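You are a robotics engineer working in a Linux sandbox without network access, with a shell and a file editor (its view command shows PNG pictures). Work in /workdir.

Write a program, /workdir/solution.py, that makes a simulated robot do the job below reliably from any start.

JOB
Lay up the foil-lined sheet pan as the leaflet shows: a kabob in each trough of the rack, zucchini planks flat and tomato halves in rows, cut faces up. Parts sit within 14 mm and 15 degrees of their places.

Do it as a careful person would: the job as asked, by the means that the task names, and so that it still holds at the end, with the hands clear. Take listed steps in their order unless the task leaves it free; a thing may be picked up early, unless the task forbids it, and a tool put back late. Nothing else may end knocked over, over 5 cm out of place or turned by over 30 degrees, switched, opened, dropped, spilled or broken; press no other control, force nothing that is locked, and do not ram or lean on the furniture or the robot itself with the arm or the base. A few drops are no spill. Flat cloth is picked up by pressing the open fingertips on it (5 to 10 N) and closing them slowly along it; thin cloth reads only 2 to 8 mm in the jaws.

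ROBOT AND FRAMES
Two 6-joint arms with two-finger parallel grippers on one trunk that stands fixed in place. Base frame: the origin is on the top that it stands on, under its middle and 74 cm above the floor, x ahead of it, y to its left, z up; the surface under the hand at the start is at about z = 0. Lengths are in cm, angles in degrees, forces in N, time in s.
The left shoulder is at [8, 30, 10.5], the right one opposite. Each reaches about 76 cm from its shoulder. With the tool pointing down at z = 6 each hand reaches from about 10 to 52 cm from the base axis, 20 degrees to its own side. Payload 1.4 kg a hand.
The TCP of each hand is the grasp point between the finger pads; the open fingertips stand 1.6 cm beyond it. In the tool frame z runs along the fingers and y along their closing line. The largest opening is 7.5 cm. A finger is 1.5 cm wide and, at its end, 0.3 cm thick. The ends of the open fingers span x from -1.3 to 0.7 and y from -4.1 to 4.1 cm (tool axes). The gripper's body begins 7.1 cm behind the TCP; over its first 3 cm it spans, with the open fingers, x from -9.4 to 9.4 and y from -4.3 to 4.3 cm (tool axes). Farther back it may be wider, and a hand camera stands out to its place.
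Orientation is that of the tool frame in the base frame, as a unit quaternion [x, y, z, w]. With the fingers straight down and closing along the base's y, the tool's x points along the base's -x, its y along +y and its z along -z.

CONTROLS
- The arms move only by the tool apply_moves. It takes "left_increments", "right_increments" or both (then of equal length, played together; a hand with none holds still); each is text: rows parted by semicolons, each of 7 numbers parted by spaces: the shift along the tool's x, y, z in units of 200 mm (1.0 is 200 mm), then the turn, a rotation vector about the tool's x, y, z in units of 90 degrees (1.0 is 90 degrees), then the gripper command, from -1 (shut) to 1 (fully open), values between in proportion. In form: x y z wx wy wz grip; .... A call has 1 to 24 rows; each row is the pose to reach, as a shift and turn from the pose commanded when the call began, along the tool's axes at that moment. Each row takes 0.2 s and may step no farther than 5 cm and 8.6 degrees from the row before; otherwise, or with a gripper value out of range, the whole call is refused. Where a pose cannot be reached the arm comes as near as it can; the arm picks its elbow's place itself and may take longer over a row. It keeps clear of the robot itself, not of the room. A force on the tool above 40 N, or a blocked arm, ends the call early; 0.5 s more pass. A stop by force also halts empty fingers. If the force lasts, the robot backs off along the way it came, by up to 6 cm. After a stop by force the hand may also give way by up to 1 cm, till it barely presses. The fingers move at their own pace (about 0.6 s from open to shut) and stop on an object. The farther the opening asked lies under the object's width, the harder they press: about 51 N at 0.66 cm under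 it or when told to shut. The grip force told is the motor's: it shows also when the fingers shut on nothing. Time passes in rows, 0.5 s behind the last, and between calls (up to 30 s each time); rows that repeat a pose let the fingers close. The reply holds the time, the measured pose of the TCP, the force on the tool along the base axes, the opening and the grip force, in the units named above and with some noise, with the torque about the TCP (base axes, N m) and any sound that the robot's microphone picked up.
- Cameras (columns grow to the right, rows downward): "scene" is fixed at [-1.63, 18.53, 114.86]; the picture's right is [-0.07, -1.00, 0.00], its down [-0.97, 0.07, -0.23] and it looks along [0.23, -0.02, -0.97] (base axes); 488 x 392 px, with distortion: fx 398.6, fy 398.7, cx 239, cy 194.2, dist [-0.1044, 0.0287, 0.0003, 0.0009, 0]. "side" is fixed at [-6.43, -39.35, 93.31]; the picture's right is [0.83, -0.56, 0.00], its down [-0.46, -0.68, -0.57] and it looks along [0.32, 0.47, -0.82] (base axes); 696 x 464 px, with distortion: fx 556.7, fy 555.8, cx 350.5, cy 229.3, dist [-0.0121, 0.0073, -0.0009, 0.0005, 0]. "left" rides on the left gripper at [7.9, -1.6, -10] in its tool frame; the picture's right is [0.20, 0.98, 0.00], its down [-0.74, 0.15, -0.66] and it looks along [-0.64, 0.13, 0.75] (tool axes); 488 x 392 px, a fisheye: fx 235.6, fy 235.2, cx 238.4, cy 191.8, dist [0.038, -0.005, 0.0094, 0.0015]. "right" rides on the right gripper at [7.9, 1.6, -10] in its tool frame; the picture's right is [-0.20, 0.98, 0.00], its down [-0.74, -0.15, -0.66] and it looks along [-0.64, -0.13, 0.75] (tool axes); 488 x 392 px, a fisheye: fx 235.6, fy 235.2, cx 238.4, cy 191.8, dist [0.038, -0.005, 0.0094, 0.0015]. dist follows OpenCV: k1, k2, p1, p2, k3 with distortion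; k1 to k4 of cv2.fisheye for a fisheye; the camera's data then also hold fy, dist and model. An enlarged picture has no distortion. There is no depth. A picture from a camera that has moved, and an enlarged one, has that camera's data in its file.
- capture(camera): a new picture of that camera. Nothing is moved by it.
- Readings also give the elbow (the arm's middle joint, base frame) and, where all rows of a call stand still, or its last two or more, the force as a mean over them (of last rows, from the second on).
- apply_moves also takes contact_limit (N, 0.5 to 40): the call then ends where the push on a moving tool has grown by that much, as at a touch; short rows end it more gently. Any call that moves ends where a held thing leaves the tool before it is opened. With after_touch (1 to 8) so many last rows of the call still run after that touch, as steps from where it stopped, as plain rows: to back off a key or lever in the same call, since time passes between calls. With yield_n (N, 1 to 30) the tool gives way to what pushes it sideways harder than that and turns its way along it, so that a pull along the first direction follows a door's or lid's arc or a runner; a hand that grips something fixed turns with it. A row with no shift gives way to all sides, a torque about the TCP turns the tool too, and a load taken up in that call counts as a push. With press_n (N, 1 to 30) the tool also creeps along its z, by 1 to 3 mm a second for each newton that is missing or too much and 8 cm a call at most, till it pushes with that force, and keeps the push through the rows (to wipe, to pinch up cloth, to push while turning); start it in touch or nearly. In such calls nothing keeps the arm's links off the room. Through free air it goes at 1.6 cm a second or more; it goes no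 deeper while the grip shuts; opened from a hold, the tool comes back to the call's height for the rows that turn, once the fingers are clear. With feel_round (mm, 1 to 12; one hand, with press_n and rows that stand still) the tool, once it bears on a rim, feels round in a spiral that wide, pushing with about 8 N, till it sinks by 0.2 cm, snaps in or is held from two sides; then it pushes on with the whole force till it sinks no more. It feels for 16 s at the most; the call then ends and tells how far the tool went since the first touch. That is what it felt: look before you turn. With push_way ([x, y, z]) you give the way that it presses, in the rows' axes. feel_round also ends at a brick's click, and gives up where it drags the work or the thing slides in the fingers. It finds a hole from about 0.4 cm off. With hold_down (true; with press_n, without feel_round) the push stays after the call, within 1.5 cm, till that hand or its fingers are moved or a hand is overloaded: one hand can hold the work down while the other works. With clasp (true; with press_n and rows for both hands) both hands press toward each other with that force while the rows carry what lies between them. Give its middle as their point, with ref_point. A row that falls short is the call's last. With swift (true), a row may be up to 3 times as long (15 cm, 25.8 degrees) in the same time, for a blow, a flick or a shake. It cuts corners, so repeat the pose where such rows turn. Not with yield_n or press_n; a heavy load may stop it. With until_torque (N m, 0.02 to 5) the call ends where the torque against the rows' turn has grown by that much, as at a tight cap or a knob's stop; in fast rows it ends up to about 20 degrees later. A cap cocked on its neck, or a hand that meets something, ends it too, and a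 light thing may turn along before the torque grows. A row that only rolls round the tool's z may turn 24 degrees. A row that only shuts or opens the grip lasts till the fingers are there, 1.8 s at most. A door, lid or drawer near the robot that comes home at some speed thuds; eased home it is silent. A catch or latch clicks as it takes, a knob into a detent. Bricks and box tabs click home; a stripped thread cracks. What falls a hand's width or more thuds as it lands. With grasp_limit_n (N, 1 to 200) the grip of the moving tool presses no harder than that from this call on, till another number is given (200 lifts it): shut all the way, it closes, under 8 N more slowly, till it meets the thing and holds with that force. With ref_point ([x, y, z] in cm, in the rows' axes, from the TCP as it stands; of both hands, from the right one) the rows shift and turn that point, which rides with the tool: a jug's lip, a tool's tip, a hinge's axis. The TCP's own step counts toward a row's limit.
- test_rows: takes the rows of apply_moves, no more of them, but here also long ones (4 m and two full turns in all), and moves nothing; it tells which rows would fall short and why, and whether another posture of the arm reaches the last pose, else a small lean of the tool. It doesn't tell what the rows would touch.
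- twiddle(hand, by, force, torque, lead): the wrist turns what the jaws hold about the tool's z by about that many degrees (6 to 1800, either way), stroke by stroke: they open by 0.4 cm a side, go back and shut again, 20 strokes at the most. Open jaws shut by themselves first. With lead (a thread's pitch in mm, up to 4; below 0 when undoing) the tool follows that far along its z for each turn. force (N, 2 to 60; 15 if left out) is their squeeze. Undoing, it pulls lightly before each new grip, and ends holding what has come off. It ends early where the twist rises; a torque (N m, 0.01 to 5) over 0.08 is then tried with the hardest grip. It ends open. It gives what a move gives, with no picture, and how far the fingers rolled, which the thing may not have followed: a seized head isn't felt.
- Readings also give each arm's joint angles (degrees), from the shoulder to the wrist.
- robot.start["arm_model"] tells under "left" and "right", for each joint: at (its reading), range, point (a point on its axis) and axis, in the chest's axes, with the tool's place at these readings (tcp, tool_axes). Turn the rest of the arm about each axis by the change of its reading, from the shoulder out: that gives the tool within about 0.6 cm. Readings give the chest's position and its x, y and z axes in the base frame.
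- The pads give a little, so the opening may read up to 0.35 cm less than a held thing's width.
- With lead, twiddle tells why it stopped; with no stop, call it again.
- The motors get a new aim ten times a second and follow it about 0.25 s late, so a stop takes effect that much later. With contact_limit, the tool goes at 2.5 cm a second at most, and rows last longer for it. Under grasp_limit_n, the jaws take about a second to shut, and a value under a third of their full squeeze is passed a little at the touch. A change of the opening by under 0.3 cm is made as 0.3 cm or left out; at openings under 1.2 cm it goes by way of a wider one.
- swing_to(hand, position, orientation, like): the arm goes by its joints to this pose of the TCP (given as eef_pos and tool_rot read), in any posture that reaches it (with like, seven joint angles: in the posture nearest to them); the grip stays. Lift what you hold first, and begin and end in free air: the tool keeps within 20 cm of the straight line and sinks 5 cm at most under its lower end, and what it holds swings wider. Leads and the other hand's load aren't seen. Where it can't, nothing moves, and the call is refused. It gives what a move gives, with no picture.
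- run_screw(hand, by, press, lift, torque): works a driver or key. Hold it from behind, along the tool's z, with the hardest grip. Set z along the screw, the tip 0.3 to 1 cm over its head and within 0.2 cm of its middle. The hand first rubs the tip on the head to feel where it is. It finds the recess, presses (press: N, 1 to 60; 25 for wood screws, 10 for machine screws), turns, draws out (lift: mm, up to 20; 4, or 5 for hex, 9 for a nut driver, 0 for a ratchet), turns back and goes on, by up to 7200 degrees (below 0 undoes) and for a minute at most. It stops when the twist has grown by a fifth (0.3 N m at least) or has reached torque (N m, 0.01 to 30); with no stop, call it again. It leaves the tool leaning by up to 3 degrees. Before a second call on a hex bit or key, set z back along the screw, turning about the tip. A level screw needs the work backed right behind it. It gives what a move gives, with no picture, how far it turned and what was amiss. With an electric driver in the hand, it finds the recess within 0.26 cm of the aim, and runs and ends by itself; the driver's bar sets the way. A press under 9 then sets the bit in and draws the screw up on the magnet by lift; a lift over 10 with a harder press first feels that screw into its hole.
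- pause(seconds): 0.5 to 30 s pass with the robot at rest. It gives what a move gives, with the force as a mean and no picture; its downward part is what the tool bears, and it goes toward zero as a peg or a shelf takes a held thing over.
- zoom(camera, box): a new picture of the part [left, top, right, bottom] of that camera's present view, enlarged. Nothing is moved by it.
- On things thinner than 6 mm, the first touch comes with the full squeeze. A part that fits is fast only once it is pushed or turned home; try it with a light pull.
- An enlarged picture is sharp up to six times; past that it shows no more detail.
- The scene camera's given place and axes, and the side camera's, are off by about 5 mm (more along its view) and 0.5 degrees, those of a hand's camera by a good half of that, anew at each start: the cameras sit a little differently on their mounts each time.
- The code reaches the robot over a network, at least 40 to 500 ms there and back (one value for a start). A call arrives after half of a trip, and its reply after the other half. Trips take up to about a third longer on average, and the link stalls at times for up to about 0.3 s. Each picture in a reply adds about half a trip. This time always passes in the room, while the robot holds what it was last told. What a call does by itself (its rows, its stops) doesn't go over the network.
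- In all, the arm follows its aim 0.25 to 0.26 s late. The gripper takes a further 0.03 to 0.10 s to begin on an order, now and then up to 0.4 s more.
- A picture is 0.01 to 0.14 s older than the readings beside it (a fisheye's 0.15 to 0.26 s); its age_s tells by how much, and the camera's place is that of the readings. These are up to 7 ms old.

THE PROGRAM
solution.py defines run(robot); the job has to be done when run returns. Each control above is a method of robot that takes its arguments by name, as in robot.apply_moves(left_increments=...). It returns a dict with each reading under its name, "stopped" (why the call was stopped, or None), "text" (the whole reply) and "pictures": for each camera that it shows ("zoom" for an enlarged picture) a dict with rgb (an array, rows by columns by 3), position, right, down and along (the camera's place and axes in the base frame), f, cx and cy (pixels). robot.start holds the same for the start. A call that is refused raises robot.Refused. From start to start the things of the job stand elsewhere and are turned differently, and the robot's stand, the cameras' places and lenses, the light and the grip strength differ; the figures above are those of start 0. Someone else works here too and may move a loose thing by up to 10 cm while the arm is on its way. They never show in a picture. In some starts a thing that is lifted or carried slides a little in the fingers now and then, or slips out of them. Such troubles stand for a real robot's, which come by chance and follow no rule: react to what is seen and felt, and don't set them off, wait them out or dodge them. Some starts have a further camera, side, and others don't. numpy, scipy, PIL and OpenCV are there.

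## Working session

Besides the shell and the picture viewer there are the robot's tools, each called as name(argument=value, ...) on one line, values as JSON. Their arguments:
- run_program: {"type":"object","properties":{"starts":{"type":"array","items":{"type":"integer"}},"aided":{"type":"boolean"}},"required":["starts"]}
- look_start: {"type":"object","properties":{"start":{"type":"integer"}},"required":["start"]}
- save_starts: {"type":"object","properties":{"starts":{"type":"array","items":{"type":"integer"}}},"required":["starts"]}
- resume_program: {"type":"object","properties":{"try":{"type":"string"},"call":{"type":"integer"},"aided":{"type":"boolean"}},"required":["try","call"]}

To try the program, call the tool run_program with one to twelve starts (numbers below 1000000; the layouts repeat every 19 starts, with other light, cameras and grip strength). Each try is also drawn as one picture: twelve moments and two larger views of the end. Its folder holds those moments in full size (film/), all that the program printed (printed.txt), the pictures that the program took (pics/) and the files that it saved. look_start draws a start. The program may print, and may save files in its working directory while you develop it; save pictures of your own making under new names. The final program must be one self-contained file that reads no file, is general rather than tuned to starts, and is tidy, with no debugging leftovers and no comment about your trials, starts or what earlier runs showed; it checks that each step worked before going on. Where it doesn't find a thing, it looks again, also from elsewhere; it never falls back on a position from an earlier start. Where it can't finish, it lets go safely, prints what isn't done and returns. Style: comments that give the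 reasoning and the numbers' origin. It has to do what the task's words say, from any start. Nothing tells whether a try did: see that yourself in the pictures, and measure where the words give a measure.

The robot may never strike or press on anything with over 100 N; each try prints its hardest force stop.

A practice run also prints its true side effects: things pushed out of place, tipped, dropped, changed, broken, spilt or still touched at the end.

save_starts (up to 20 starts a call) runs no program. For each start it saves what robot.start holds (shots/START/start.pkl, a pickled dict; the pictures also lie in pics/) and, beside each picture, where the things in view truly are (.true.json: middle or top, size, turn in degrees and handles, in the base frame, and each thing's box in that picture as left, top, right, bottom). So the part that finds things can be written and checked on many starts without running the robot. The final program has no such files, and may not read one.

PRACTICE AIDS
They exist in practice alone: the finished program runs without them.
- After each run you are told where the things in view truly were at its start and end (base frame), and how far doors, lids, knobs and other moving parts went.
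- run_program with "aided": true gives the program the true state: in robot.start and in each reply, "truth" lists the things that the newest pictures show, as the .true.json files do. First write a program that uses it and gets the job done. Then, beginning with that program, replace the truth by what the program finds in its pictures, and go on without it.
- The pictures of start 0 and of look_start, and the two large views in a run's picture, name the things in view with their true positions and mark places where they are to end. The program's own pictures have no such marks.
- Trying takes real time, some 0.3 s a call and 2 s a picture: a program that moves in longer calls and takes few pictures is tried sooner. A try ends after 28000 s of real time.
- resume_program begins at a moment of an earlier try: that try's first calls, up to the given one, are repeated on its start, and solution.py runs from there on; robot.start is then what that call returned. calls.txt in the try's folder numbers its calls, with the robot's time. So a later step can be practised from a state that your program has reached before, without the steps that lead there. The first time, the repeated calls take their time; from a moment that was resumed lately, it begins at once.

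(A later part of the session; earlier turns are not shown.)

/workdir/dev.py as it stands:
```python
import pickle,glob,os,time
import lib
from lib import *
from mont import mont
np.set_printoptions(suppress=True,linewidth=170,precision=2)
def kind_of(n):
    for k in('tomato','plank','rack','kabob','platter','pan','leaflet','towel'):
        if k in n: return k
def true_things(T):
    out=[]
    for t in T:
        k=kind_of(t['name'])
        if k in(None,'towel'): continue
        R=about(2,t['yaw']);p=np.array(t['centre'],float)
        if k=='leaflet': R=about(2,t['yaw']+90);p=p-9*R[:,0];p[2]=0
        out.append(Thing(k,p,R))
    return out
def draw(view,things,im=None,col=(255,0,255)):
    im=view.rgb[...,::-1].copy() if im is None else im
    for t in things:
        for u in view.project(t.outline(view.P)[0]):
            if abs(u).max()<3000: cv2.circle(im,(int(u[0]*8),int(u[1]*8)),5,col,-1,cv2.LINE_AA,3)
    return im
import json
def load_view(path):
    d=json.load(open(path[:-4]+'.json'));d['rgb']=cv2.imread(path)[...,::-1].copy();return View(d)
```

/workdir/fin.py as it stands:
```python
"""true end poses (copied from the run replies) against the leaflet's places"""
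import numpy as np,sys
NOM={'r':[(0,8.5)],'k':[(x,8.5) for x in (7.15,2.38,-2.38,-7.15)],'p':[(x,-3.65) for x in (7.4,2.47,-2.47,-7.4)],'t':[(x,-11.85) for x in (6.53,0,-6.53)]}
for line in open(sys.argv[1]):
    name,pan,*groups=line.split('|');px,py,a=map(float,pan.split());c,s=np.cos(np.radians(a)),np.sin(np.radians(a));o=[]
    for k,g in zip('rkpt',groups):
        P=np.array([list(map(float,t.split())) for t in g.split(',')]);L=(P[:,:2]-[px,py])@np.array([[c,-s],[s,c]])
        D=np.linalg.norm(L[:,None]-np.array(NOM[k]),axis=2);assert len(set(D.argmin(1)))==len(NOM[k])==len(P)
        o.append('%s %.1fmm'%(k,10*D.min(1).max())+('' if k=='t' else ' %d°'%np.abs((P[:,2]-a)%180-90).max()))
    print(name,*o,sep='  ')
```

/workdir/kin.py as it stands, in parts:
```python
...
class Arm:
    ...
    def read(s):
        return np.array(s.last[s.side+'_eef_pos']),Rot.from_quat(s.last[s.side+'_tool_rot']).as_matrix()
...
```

```bash
cd /workdir && cat > t098.txt <<'E'
2086|37.8 -1.9 1|37.8 6.5 -90|35.4 6.3 -91,40.2 6.4 -90,44.9 6.5 90,30.7 6.3 90|40.3 -5.3 91,35.3 -5.4 91,30.7 -5.3 -88,45.4 -5.4 -88|37.9 -13.5,44.4 -13.5,31.4 -13.4
2093|39.1 -3.2 -1|39.4 4.8 -90|32.2 4.8 -90,37.0 4.8 -90,46.5 4.6 -90,41.8 4.8 -90|32.0 -6.8 -90,41.7 -7.0 -90,46.6 -7.1 -91,36.7 -7.0 89|45.7 -15.4,39.1 -15.3,32.5 -15.0
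E
python3 fin.py t098.txt; for s in 2086 2093; do echo == $s; cat runs/098_start$s/printed.txt; grep -iE "left the|slip|thud|stopp|leav" runs/098_start$s/calls.txt | cut -c1-220 | head; done; ls runs/098_start2086; head -c 600 runs/098_start2086/calls.txt; grep -nE "open\(|imwrite|pickle|truth|\.save|start [0-9]|trial" solution.py
```

```text
2086  r 1.8mm 1°  k 2.9mm 2°  p 4.5mm 1°  t 4.7mm
2093  r 5.2mm 1°  k 6.3mm 1°  p 3.7mm 1°  t 3.7mm
== 2086
The pan is laid up as the leaflet shows.
== 2093
The pan is laid up as the leaflet shows.
calls.txt
film
film.png
pics
printed.txt
solution.py
1 5.5 s apply_moves
2 9.0 s apply_moves
3 14.8 s apply_moves
4 17.6 s apply_moves
5 17.8 s zoom
6 18.0 s zoom
7 18.3 s zoom
8 18.5 s zoom
9 18.7 s zoom
10 19.0 s zoom
11 22.0 s zoom
12 29.0 s apply_moves
13 32.4 s apply_moves
14 32.6 s capture
15 36.8 s apply_moves
16 37.0 s capture
17 41.8 s apply_moves
18 42.0 s capture
19 46.2 s apply_moves
20 46.3 s capture
21 52.1 s apply_moves
22 57.0 s apply_moves
23 62.9 s apply_moves
24 65.6 s apply_moves
25 65.8 s capture
26 70.0 s apply_moves
27 70.1 s capture
28 73.3 s apply_moves
29 73.5 s capture
30 77.9 s apply_moves
31 78.0 s capture
32 84.1 s 
```

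View /workdir/runs/098_start2086/film.png

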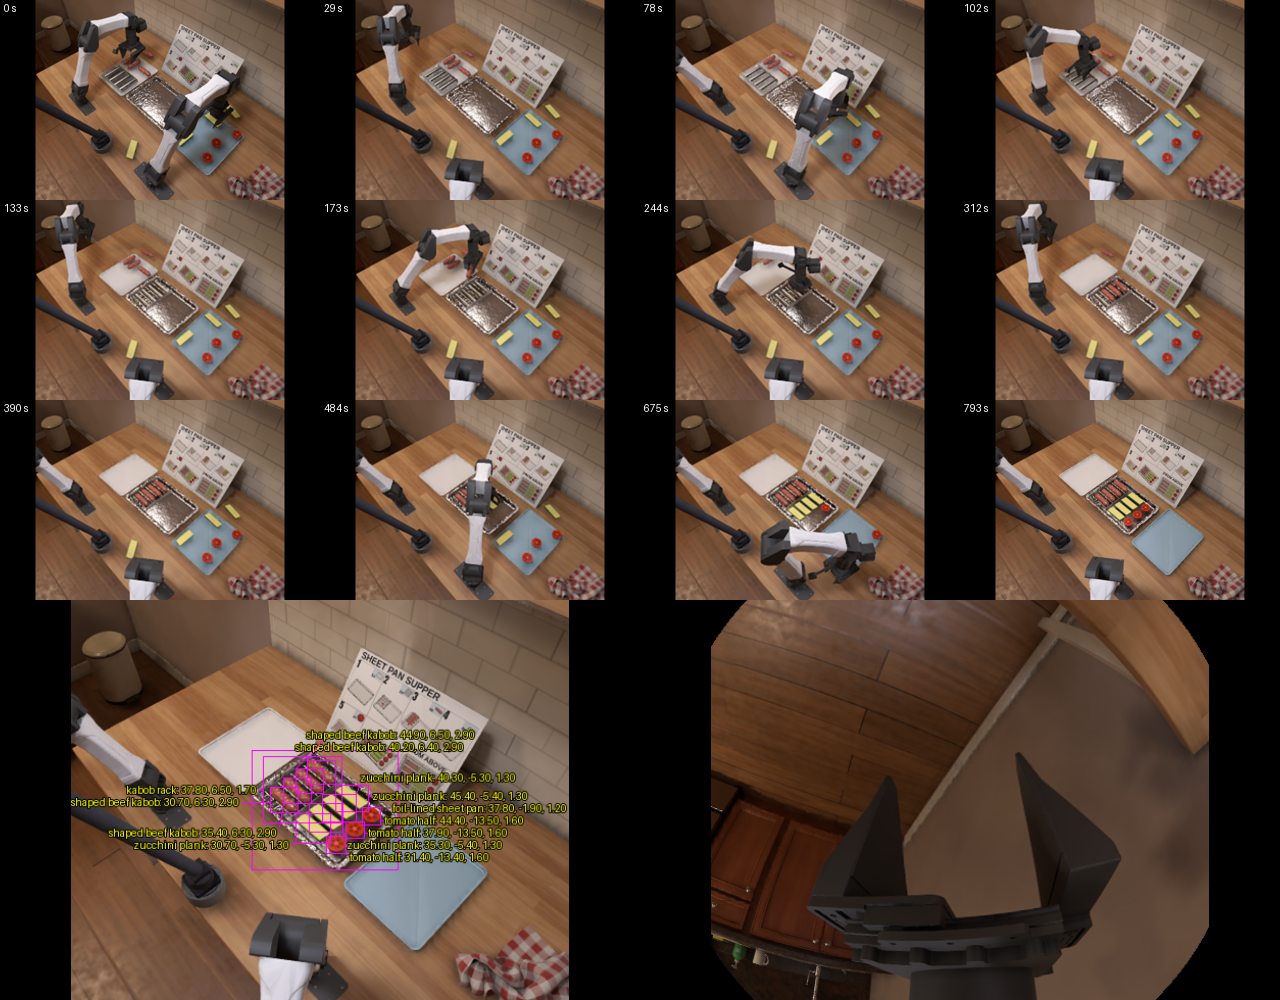

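View /workdir/runs/098_start2093/film.png

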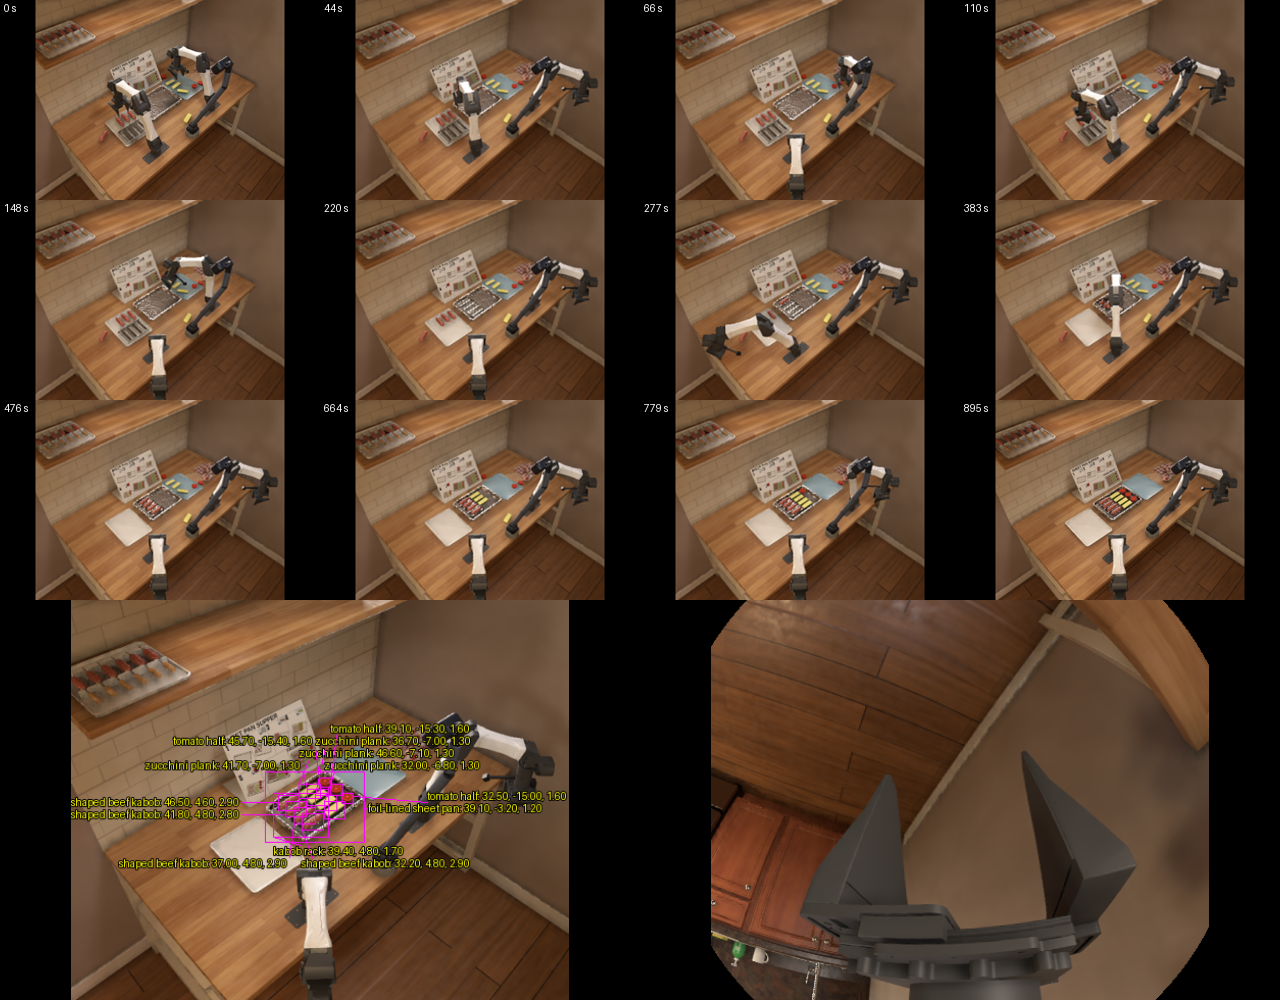

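```bash
cd /workdir && for d in runs/094_* runs/095_* runs/098_*; do awk -v d=$d 'NF>4{print d": "$0}' $d/calls.txt | cut -c1-230; done | awk '{k=$1; $2="";$3=""; c[$0]++} END{for(x in c) print c[x], x}' | sort -k2 | head -70; echo; sed -n 20,100p runs/098_start2093/calls.txt | tr '\n' ';' | cut -c1-2500; echo; cat rp.py | head -30; cmp solution.py runs/098_start2093/solution.py && echo same
```

```text
20 49.3 s capture;21 55.3 s apply_moves;22 60.4 s apply_moves;23 66.4 s apply_moves;24 69.0 s apply_moves;25 69.2 s capture;26 73.5 s apply_moves;27 73.8 s capture;28 77.1 s apply_moves;29 77.3 s capture;30 81.9 s apply_moves;31 82.2 s capture;32 88.3 s apply_moves;33 89.7 s apply_moves;34 90.0 s zoom;35 90.5 s zoom;36 90.9 s zoom;37 91.3 s zoom;38 91.7 s zoom;39 92.0 s zoom;40 95.0 s zoom;41 102.1 s apply_moves;42 105.2 s apply_moves;43 105.5 s capture;44 109.9 s apply_moves;45 110.1 s capture;46 115.0 s apply_moves;47 115.3 s capture;48 119.8 s apply_moves;49 120.1 s capture;50 126.0 s apply_moves;51 131.0 s apply_moves;52 136.9 s apply_moves;53 139.5 s apply_moves;54 139.7 s capture;55 144.1 s apply_moves;56 144.4 s capture;57 147.8 s apply_moves;58 148.0 s capture;59 152.5 s apply_moves;60 152.7 s capture;61 159.0 s apply_moves;62 160.5 s apply_moves;63 160.8 s zoom;64 161.2 s zoom;65 161.6 s zoom;66 162.0 s zoom;67 162.4 s zoom;68 162.8 s zoom;69 163.5 s zoom;70 166.1 s test_rows;71 167.3 s apply_moves;72 173.0 s apply_moves;73 176.9 s apply_moves;74 177.2 s capture;75 178.6 s apply_moves;76 179.7 s apply_moves;77 181.3 s apply_moves;78 182.7 s apply_moves;79 184.0 s apply_moves;80 185.3 s pause;81 187.1 s apply_moves;82 187.3 s capture;83 193.2 s apply_moves;84 196.2 s apply_moves;85 196.6 s zoom;86 197.2 s capture;87 198.7 s apply_moves;88 200.5 s apply_moves;89 201.7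 s apply_moves;90 203.0 s apply_moves;91 204.3 s apply_moves;92 205.4 s apply_moves;93 206.6 s apply_moves;94 208.4 s apply_moves;95 214.2 s apply_moves;96 219.6 s apply_moves;97 220.7 s apply_moves;98 220.9 s zoom;99 221.3 s zoom;100 221.7 s zoom;

# replay a survey of a final run from its saved pictures
from dev import *
import sys
def load_pic(path):
    d=json.load(open(path[:-4]+'.json'));d['rgb']=cv2.imread(path)[...,::-1].copy();return d
class FR:
    class Refused(Exception): pass
    def __init__(s,st): s.start=st;s.q=[]
    def test_rows(s,**k): return {}
    def zoom(s,**k): return {'pictures':{'zoom':load_pic(s.q[0])}}
def replay(run,n,J=None,shot=17):
    d=f'runs/{run}/pics/'
    if J is None:
        st=pickle.load(open(f'shots/{shot}/start.pkl','rb'));st['pictures']['scene']=load_pic(d+'000_scene.png')
        J=Job(FR(st))
        for h in J.hands: h.p,h.R=h.reading_for(*h.station(*WAITING[h.side]))
    fs=[f for f in sorted(glob.glob(d+'*_zoom.png')) if int(os.path.basename(f)[:3])>=n]
    views=[load_view(f) for f in fs[:6]]
    J.robot.q=[fs[6]]
    J.expected,J.things=J.things,[]
    J.towel=J.note(views)
    print(n,' '.join('%s(%.1f %.1f %d q%.2f)'%(t.kind[:3],*t.p[:2],t.yaw,t.quality) for t in sorted(J.things,key=lambda t:t.kind)),'towel',len(J.towel))
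    return J,views
def mosaic(J,views,name='m.png'):
    ch=Chart(.2)
    for v in views:
        for i,c in enumerate('bgr'): v.maps[c]=v.rgb[...,2-i].astype(np.float32)
    m=ch.mosaic(views,'bgr',2)[0];im=np.dstack([m[c] for c in 'bgr']).astype(np.uint8)
    im[tuple(ch.index(J.towel[::7]).T)]=(255,255,0)
    for t in J.things:
same
```

```bash
cd /workdir && python3 - <<'E'
import glob,re
for d in sorted(glob.glob('runs/09[458]_*')):
    s=''.join({'apply_moves':'m','zoom':'z','capture':'c','pause':'P','test_rows':'t','swing_to':'S'}[l.split()[3]] for l in open(d+'/calls.txt') if l.strip())
    print(d,len(s),'surveys',len(re.findall('z{6,}',s)),'pauses',s.count('P'))
    if '098' in d:
        for r in re.split('z{6,}',s): print('   ',r)
E
```

```text
runs/094_start2039 448 surveys 14 pauses 9
runs/094_start2040 603 surveys 19 pauses 15
runs/094_start2041 551 surveys 17 pauses 12
runs/094_start2042 447 surveys 14 pauses 9
runs/094_start2043 477 surveys 15 pauses 14
runs/094_start2044 439 surveys 14 pauses 9
runs/094_start2045 508 surveys 15 pauses 11
runs/094_start2046 465 surveys 14 pauses 9
runs/094_start2047 457 surveys 14 pauses 9
runs/094_start2048 482 surveys 15 pauses 10
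runs/095_start2049 488 surveys 15 pauses 9
runs/095_start2050 557 surveys 19 pauses 17
runs/095_start2051 462 surveys 14 pauses 9
runs/095_start2052 470 surveys 15 pauses 11
runs/095_start2053 445 surveys 14 pauses 9
runs/095_start2054 444 surveys 14 pauses 9
runs/095_start2055 464 surveys 14 pauses 9
runs/095_start2056 441 surveys 14 pauses 9
runs/095_start2057 477 surveys 15 pauses 10
runs/098_start2086 446 surveys 14 pauses 9
    mmmm
    mmcmcmcmcmmmmcmcmcmcmm
    tmmmcmmmmPmcmmzcmmmmmmmmm
    tmmmcmmmmmPmcmmmzcmmmmmmmmmmmm
    tmmmcmmmmmmPmcmmzcmmmmmmmm
    tmmmcmmmmmmPmcmmzcmmmmmmmmm
    tmmmcmmmmmPmcmmmzcmmmmmmmmmm
    tmmmmcmmmmmmPmcmzcmmmmmmmmmm
    tmmmcmmmmPmcmmzcmmmmmmmmm
    tmmmcmmmmPmcmmzcmmmmmmmmmm
    tmmmmcmmmmmPmcmmzcmmmmmmmm
    tmmmcmmmmmmmmmcmmzcmmmmmmmmmm
    tmmmcmmmmmmmmcmzcmmmmmmmm
    tmmmmcmmmmmmmmcmmzcmmmmmmmm
    
runs/098_start2093 484 surveys 15 pauses 9
    mmmm
    mmcmcmcmcmmmmcmcmcmcmm
    mmcmcmcmcmmmmcmcmcmcmm
    tmmmcmmmmmPmcmmzcmmmmmmmmmmm
    tmmmcmmmmmmPmcmmzcmmmmmmmmmm
    tmmmcmmmmPmcmmzcmmmmmmmmm
    tmmmcmmmmmmPmcmmzcmmmmmmmmmmm
    tmmmcmmmmPmcmmmzcmmmmmmmmm
    tmmmmcmmmmPmcmzcmmmmmmmmmmm
    tmmmcmmmmPmcmzcmmmmmmmmmmmm
    tmmmcmmmmmmPmcmmmzcmmmmmmmmmmm
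    tmmmmcmmmmmPmcmzcmmmmmmmmmmm
    tmmmcmmmmmmmmcmmzcmmmmmmmmm
    tmmcmmmmmmmmmcmmzcmmmmmmmmm
    tmmmcmmmmmmmmmmmcmmzcmmmmmmmm
    
```

```bash
cd /workdir && python3 - <<'E'
import glob,re
for n in (2045,2048,2049,2057):
    d=glob.glob(f'runs/09[45]_start{n}')[0]
    s=''.join({'apply_moves':'m','zoom':'z','capture':'c','pause':'P','test_rows':'t','swing_to':'S'}[l.split()[3]] for l in open(d+'/calls.txt') if l.strip())
    print(d); print(open(d+'/printed.txt').read())
    for r in re.split('z{6,}',s): print('   ',r)
E
python3 -m py_compile solution.py && cmp solution.py final_v4.py && echo final-unchanged
```

```text
runs/094_start2045
The pan is laid up as the leaflet shows.

    mmmm
    mmcmcmcmcmmmmcmcmcmcmm
    tmmmcmmmmmmPmcmmzcmmmmmmmm
    tmmmcmmmmmPmcmmzcmmmmmmmmm
    tmmmcmmmmmPmcmmzcmmmmmmmm
    tmmmcmmmmmmmmPmcmmzcmmmmmmmm
    tmmmcmmmmmmmmPmcmmzcmmmmmmmm
    tmmmmcmmmmmmPmcmzcmmmmmmmm
    tmmmmcmmmmmmPmcmzcmmmmmmmmmmmm
    tmmmmcmmmmmmPmcmzcmmmmmmmm
    tmmmmcmmmmmmmmPmcmzcmmmmmmmmmmm
    tmmmmcmmmmmmPmcmzcmmmmmmmmmmmm
    tmmmcmmmmmmmmmmmmmcmzcmmmmmmmmmm
    tmmmcmmmmmmmmmmmmmmmmmmPcmmzcmmmmmmmmm
    tmmmmcmmmmmmmmmmcmzcmmmmmmmmmmm
    
runs/094_start2048
The pan is laid up as the leaflet shows.

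    mmmm
    mmcmcmcmcmmmmcmcmcmcmm
    tmmmcmmmmmPmcmmzcmmmmmmmmm
    tmmmcmmmmPmcmmmzcmmmmmmmmm
    tmmmcmmmmmmmmPmcmmzcmmmmmmmmm
    tmmmcmmmmmPmcmmzcmmmmmmmmmmm
    tmmmcmmmmPmcmmmzcmmmmmmmmmmm
    tmmmmcmmmmmPmcmzcmmmmmmmmm
    tmmmcmmmmPmcmmzcmmmmmmmmmm
    tmmmcmmmmmPmcmmzcmmmmmmmmmmm
    tmmmcmmmmmmPmcmmmmzcmmmmmmmmm
    tmmmcmmmmPmcmzcmmmmmmmmm
    tmmmcmmmmmmmmcmzcmmmmmmmmm
    tmmmcmmmmmmmmmmcmzcmmmmmmmm
    tmmmmcmmmmmmmmmcmmzcmmmmmmmm
    
runs/095_start2049
The pan is laid up as the leaflet shows.

    mmmm
    mmcmcmcmcmmmmcmcmcmcmmm
    mmcmcmcmcmmmmcmcmcmcmm
    tmmmcmmmmmmPmcmmzcmmmmmmmm
    tmmmcmmmmmmmmPmcmmzcmmmmmmmm
    tmmmcmmmmmPmcmmzcmmmmmmmmm
    tmmmcmmmmPmcmmmmzcmmmmmmmmmm
    tmmmcmmmmmmPmcmmmzcmmmmmmmm
    tmmmmcmmmmmmPmcmzcmmmmmmmmmmmm
    tmmmcmmmmPmcmzcmmmmmmmmmmm
    tmmmmcmmmmmmPmcmzcmmmmmmmm
    tmmmcmmmmmmmPmcmmmzcmmmmmmmmmm
    tmmmcmmmmmmmmcmmmzcmmmmmmmmm
    tmmmcmmmmmmmmmmcmmzcmmmmmmmmmmmm
    tmmmcmmmmmmmmmcmmzcmmmmmmmm
    
runs/095_start2057
The pan is laid up as the leaflet shows.

    mmmm
    mmcmcmcmcmmmmcmcmcmcmm
    tmmmcmmmmmPmcmmzcmmmmmmmmmm
    tmmmcmmmmPmcmmzcmmmmmmmmmm
    tmmmcmmmmPmcmmzcmmmmmmmmmm
    tmmmcmmmmmmmPmcmmmmzcmmmmmmmm
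    tmmmmcmmmmmmmPmcmmmzcmmmmmmmmm
    tmmmcmmmmPmcmzcmmmmmmmmm
    tmmmcmmmmPmcmmmzcmmmmmmmm
    tmmmcmmmmPmcmzcmmmmmmmmm
    tttttmmmcmmmmPmcmmmzcmmmmmmmm
    tmmcmmmmmPmcmmmzcmmmmmmmmm
    tmmcmmmmmmmmmcmzcmmmmmmmm
    tmmmcmmmmmmmmcmmzcmmmmmmmmm
    tmmmcmmmmmmmmmcmmzcmmmmmmmmm
    
final-unchanged
```

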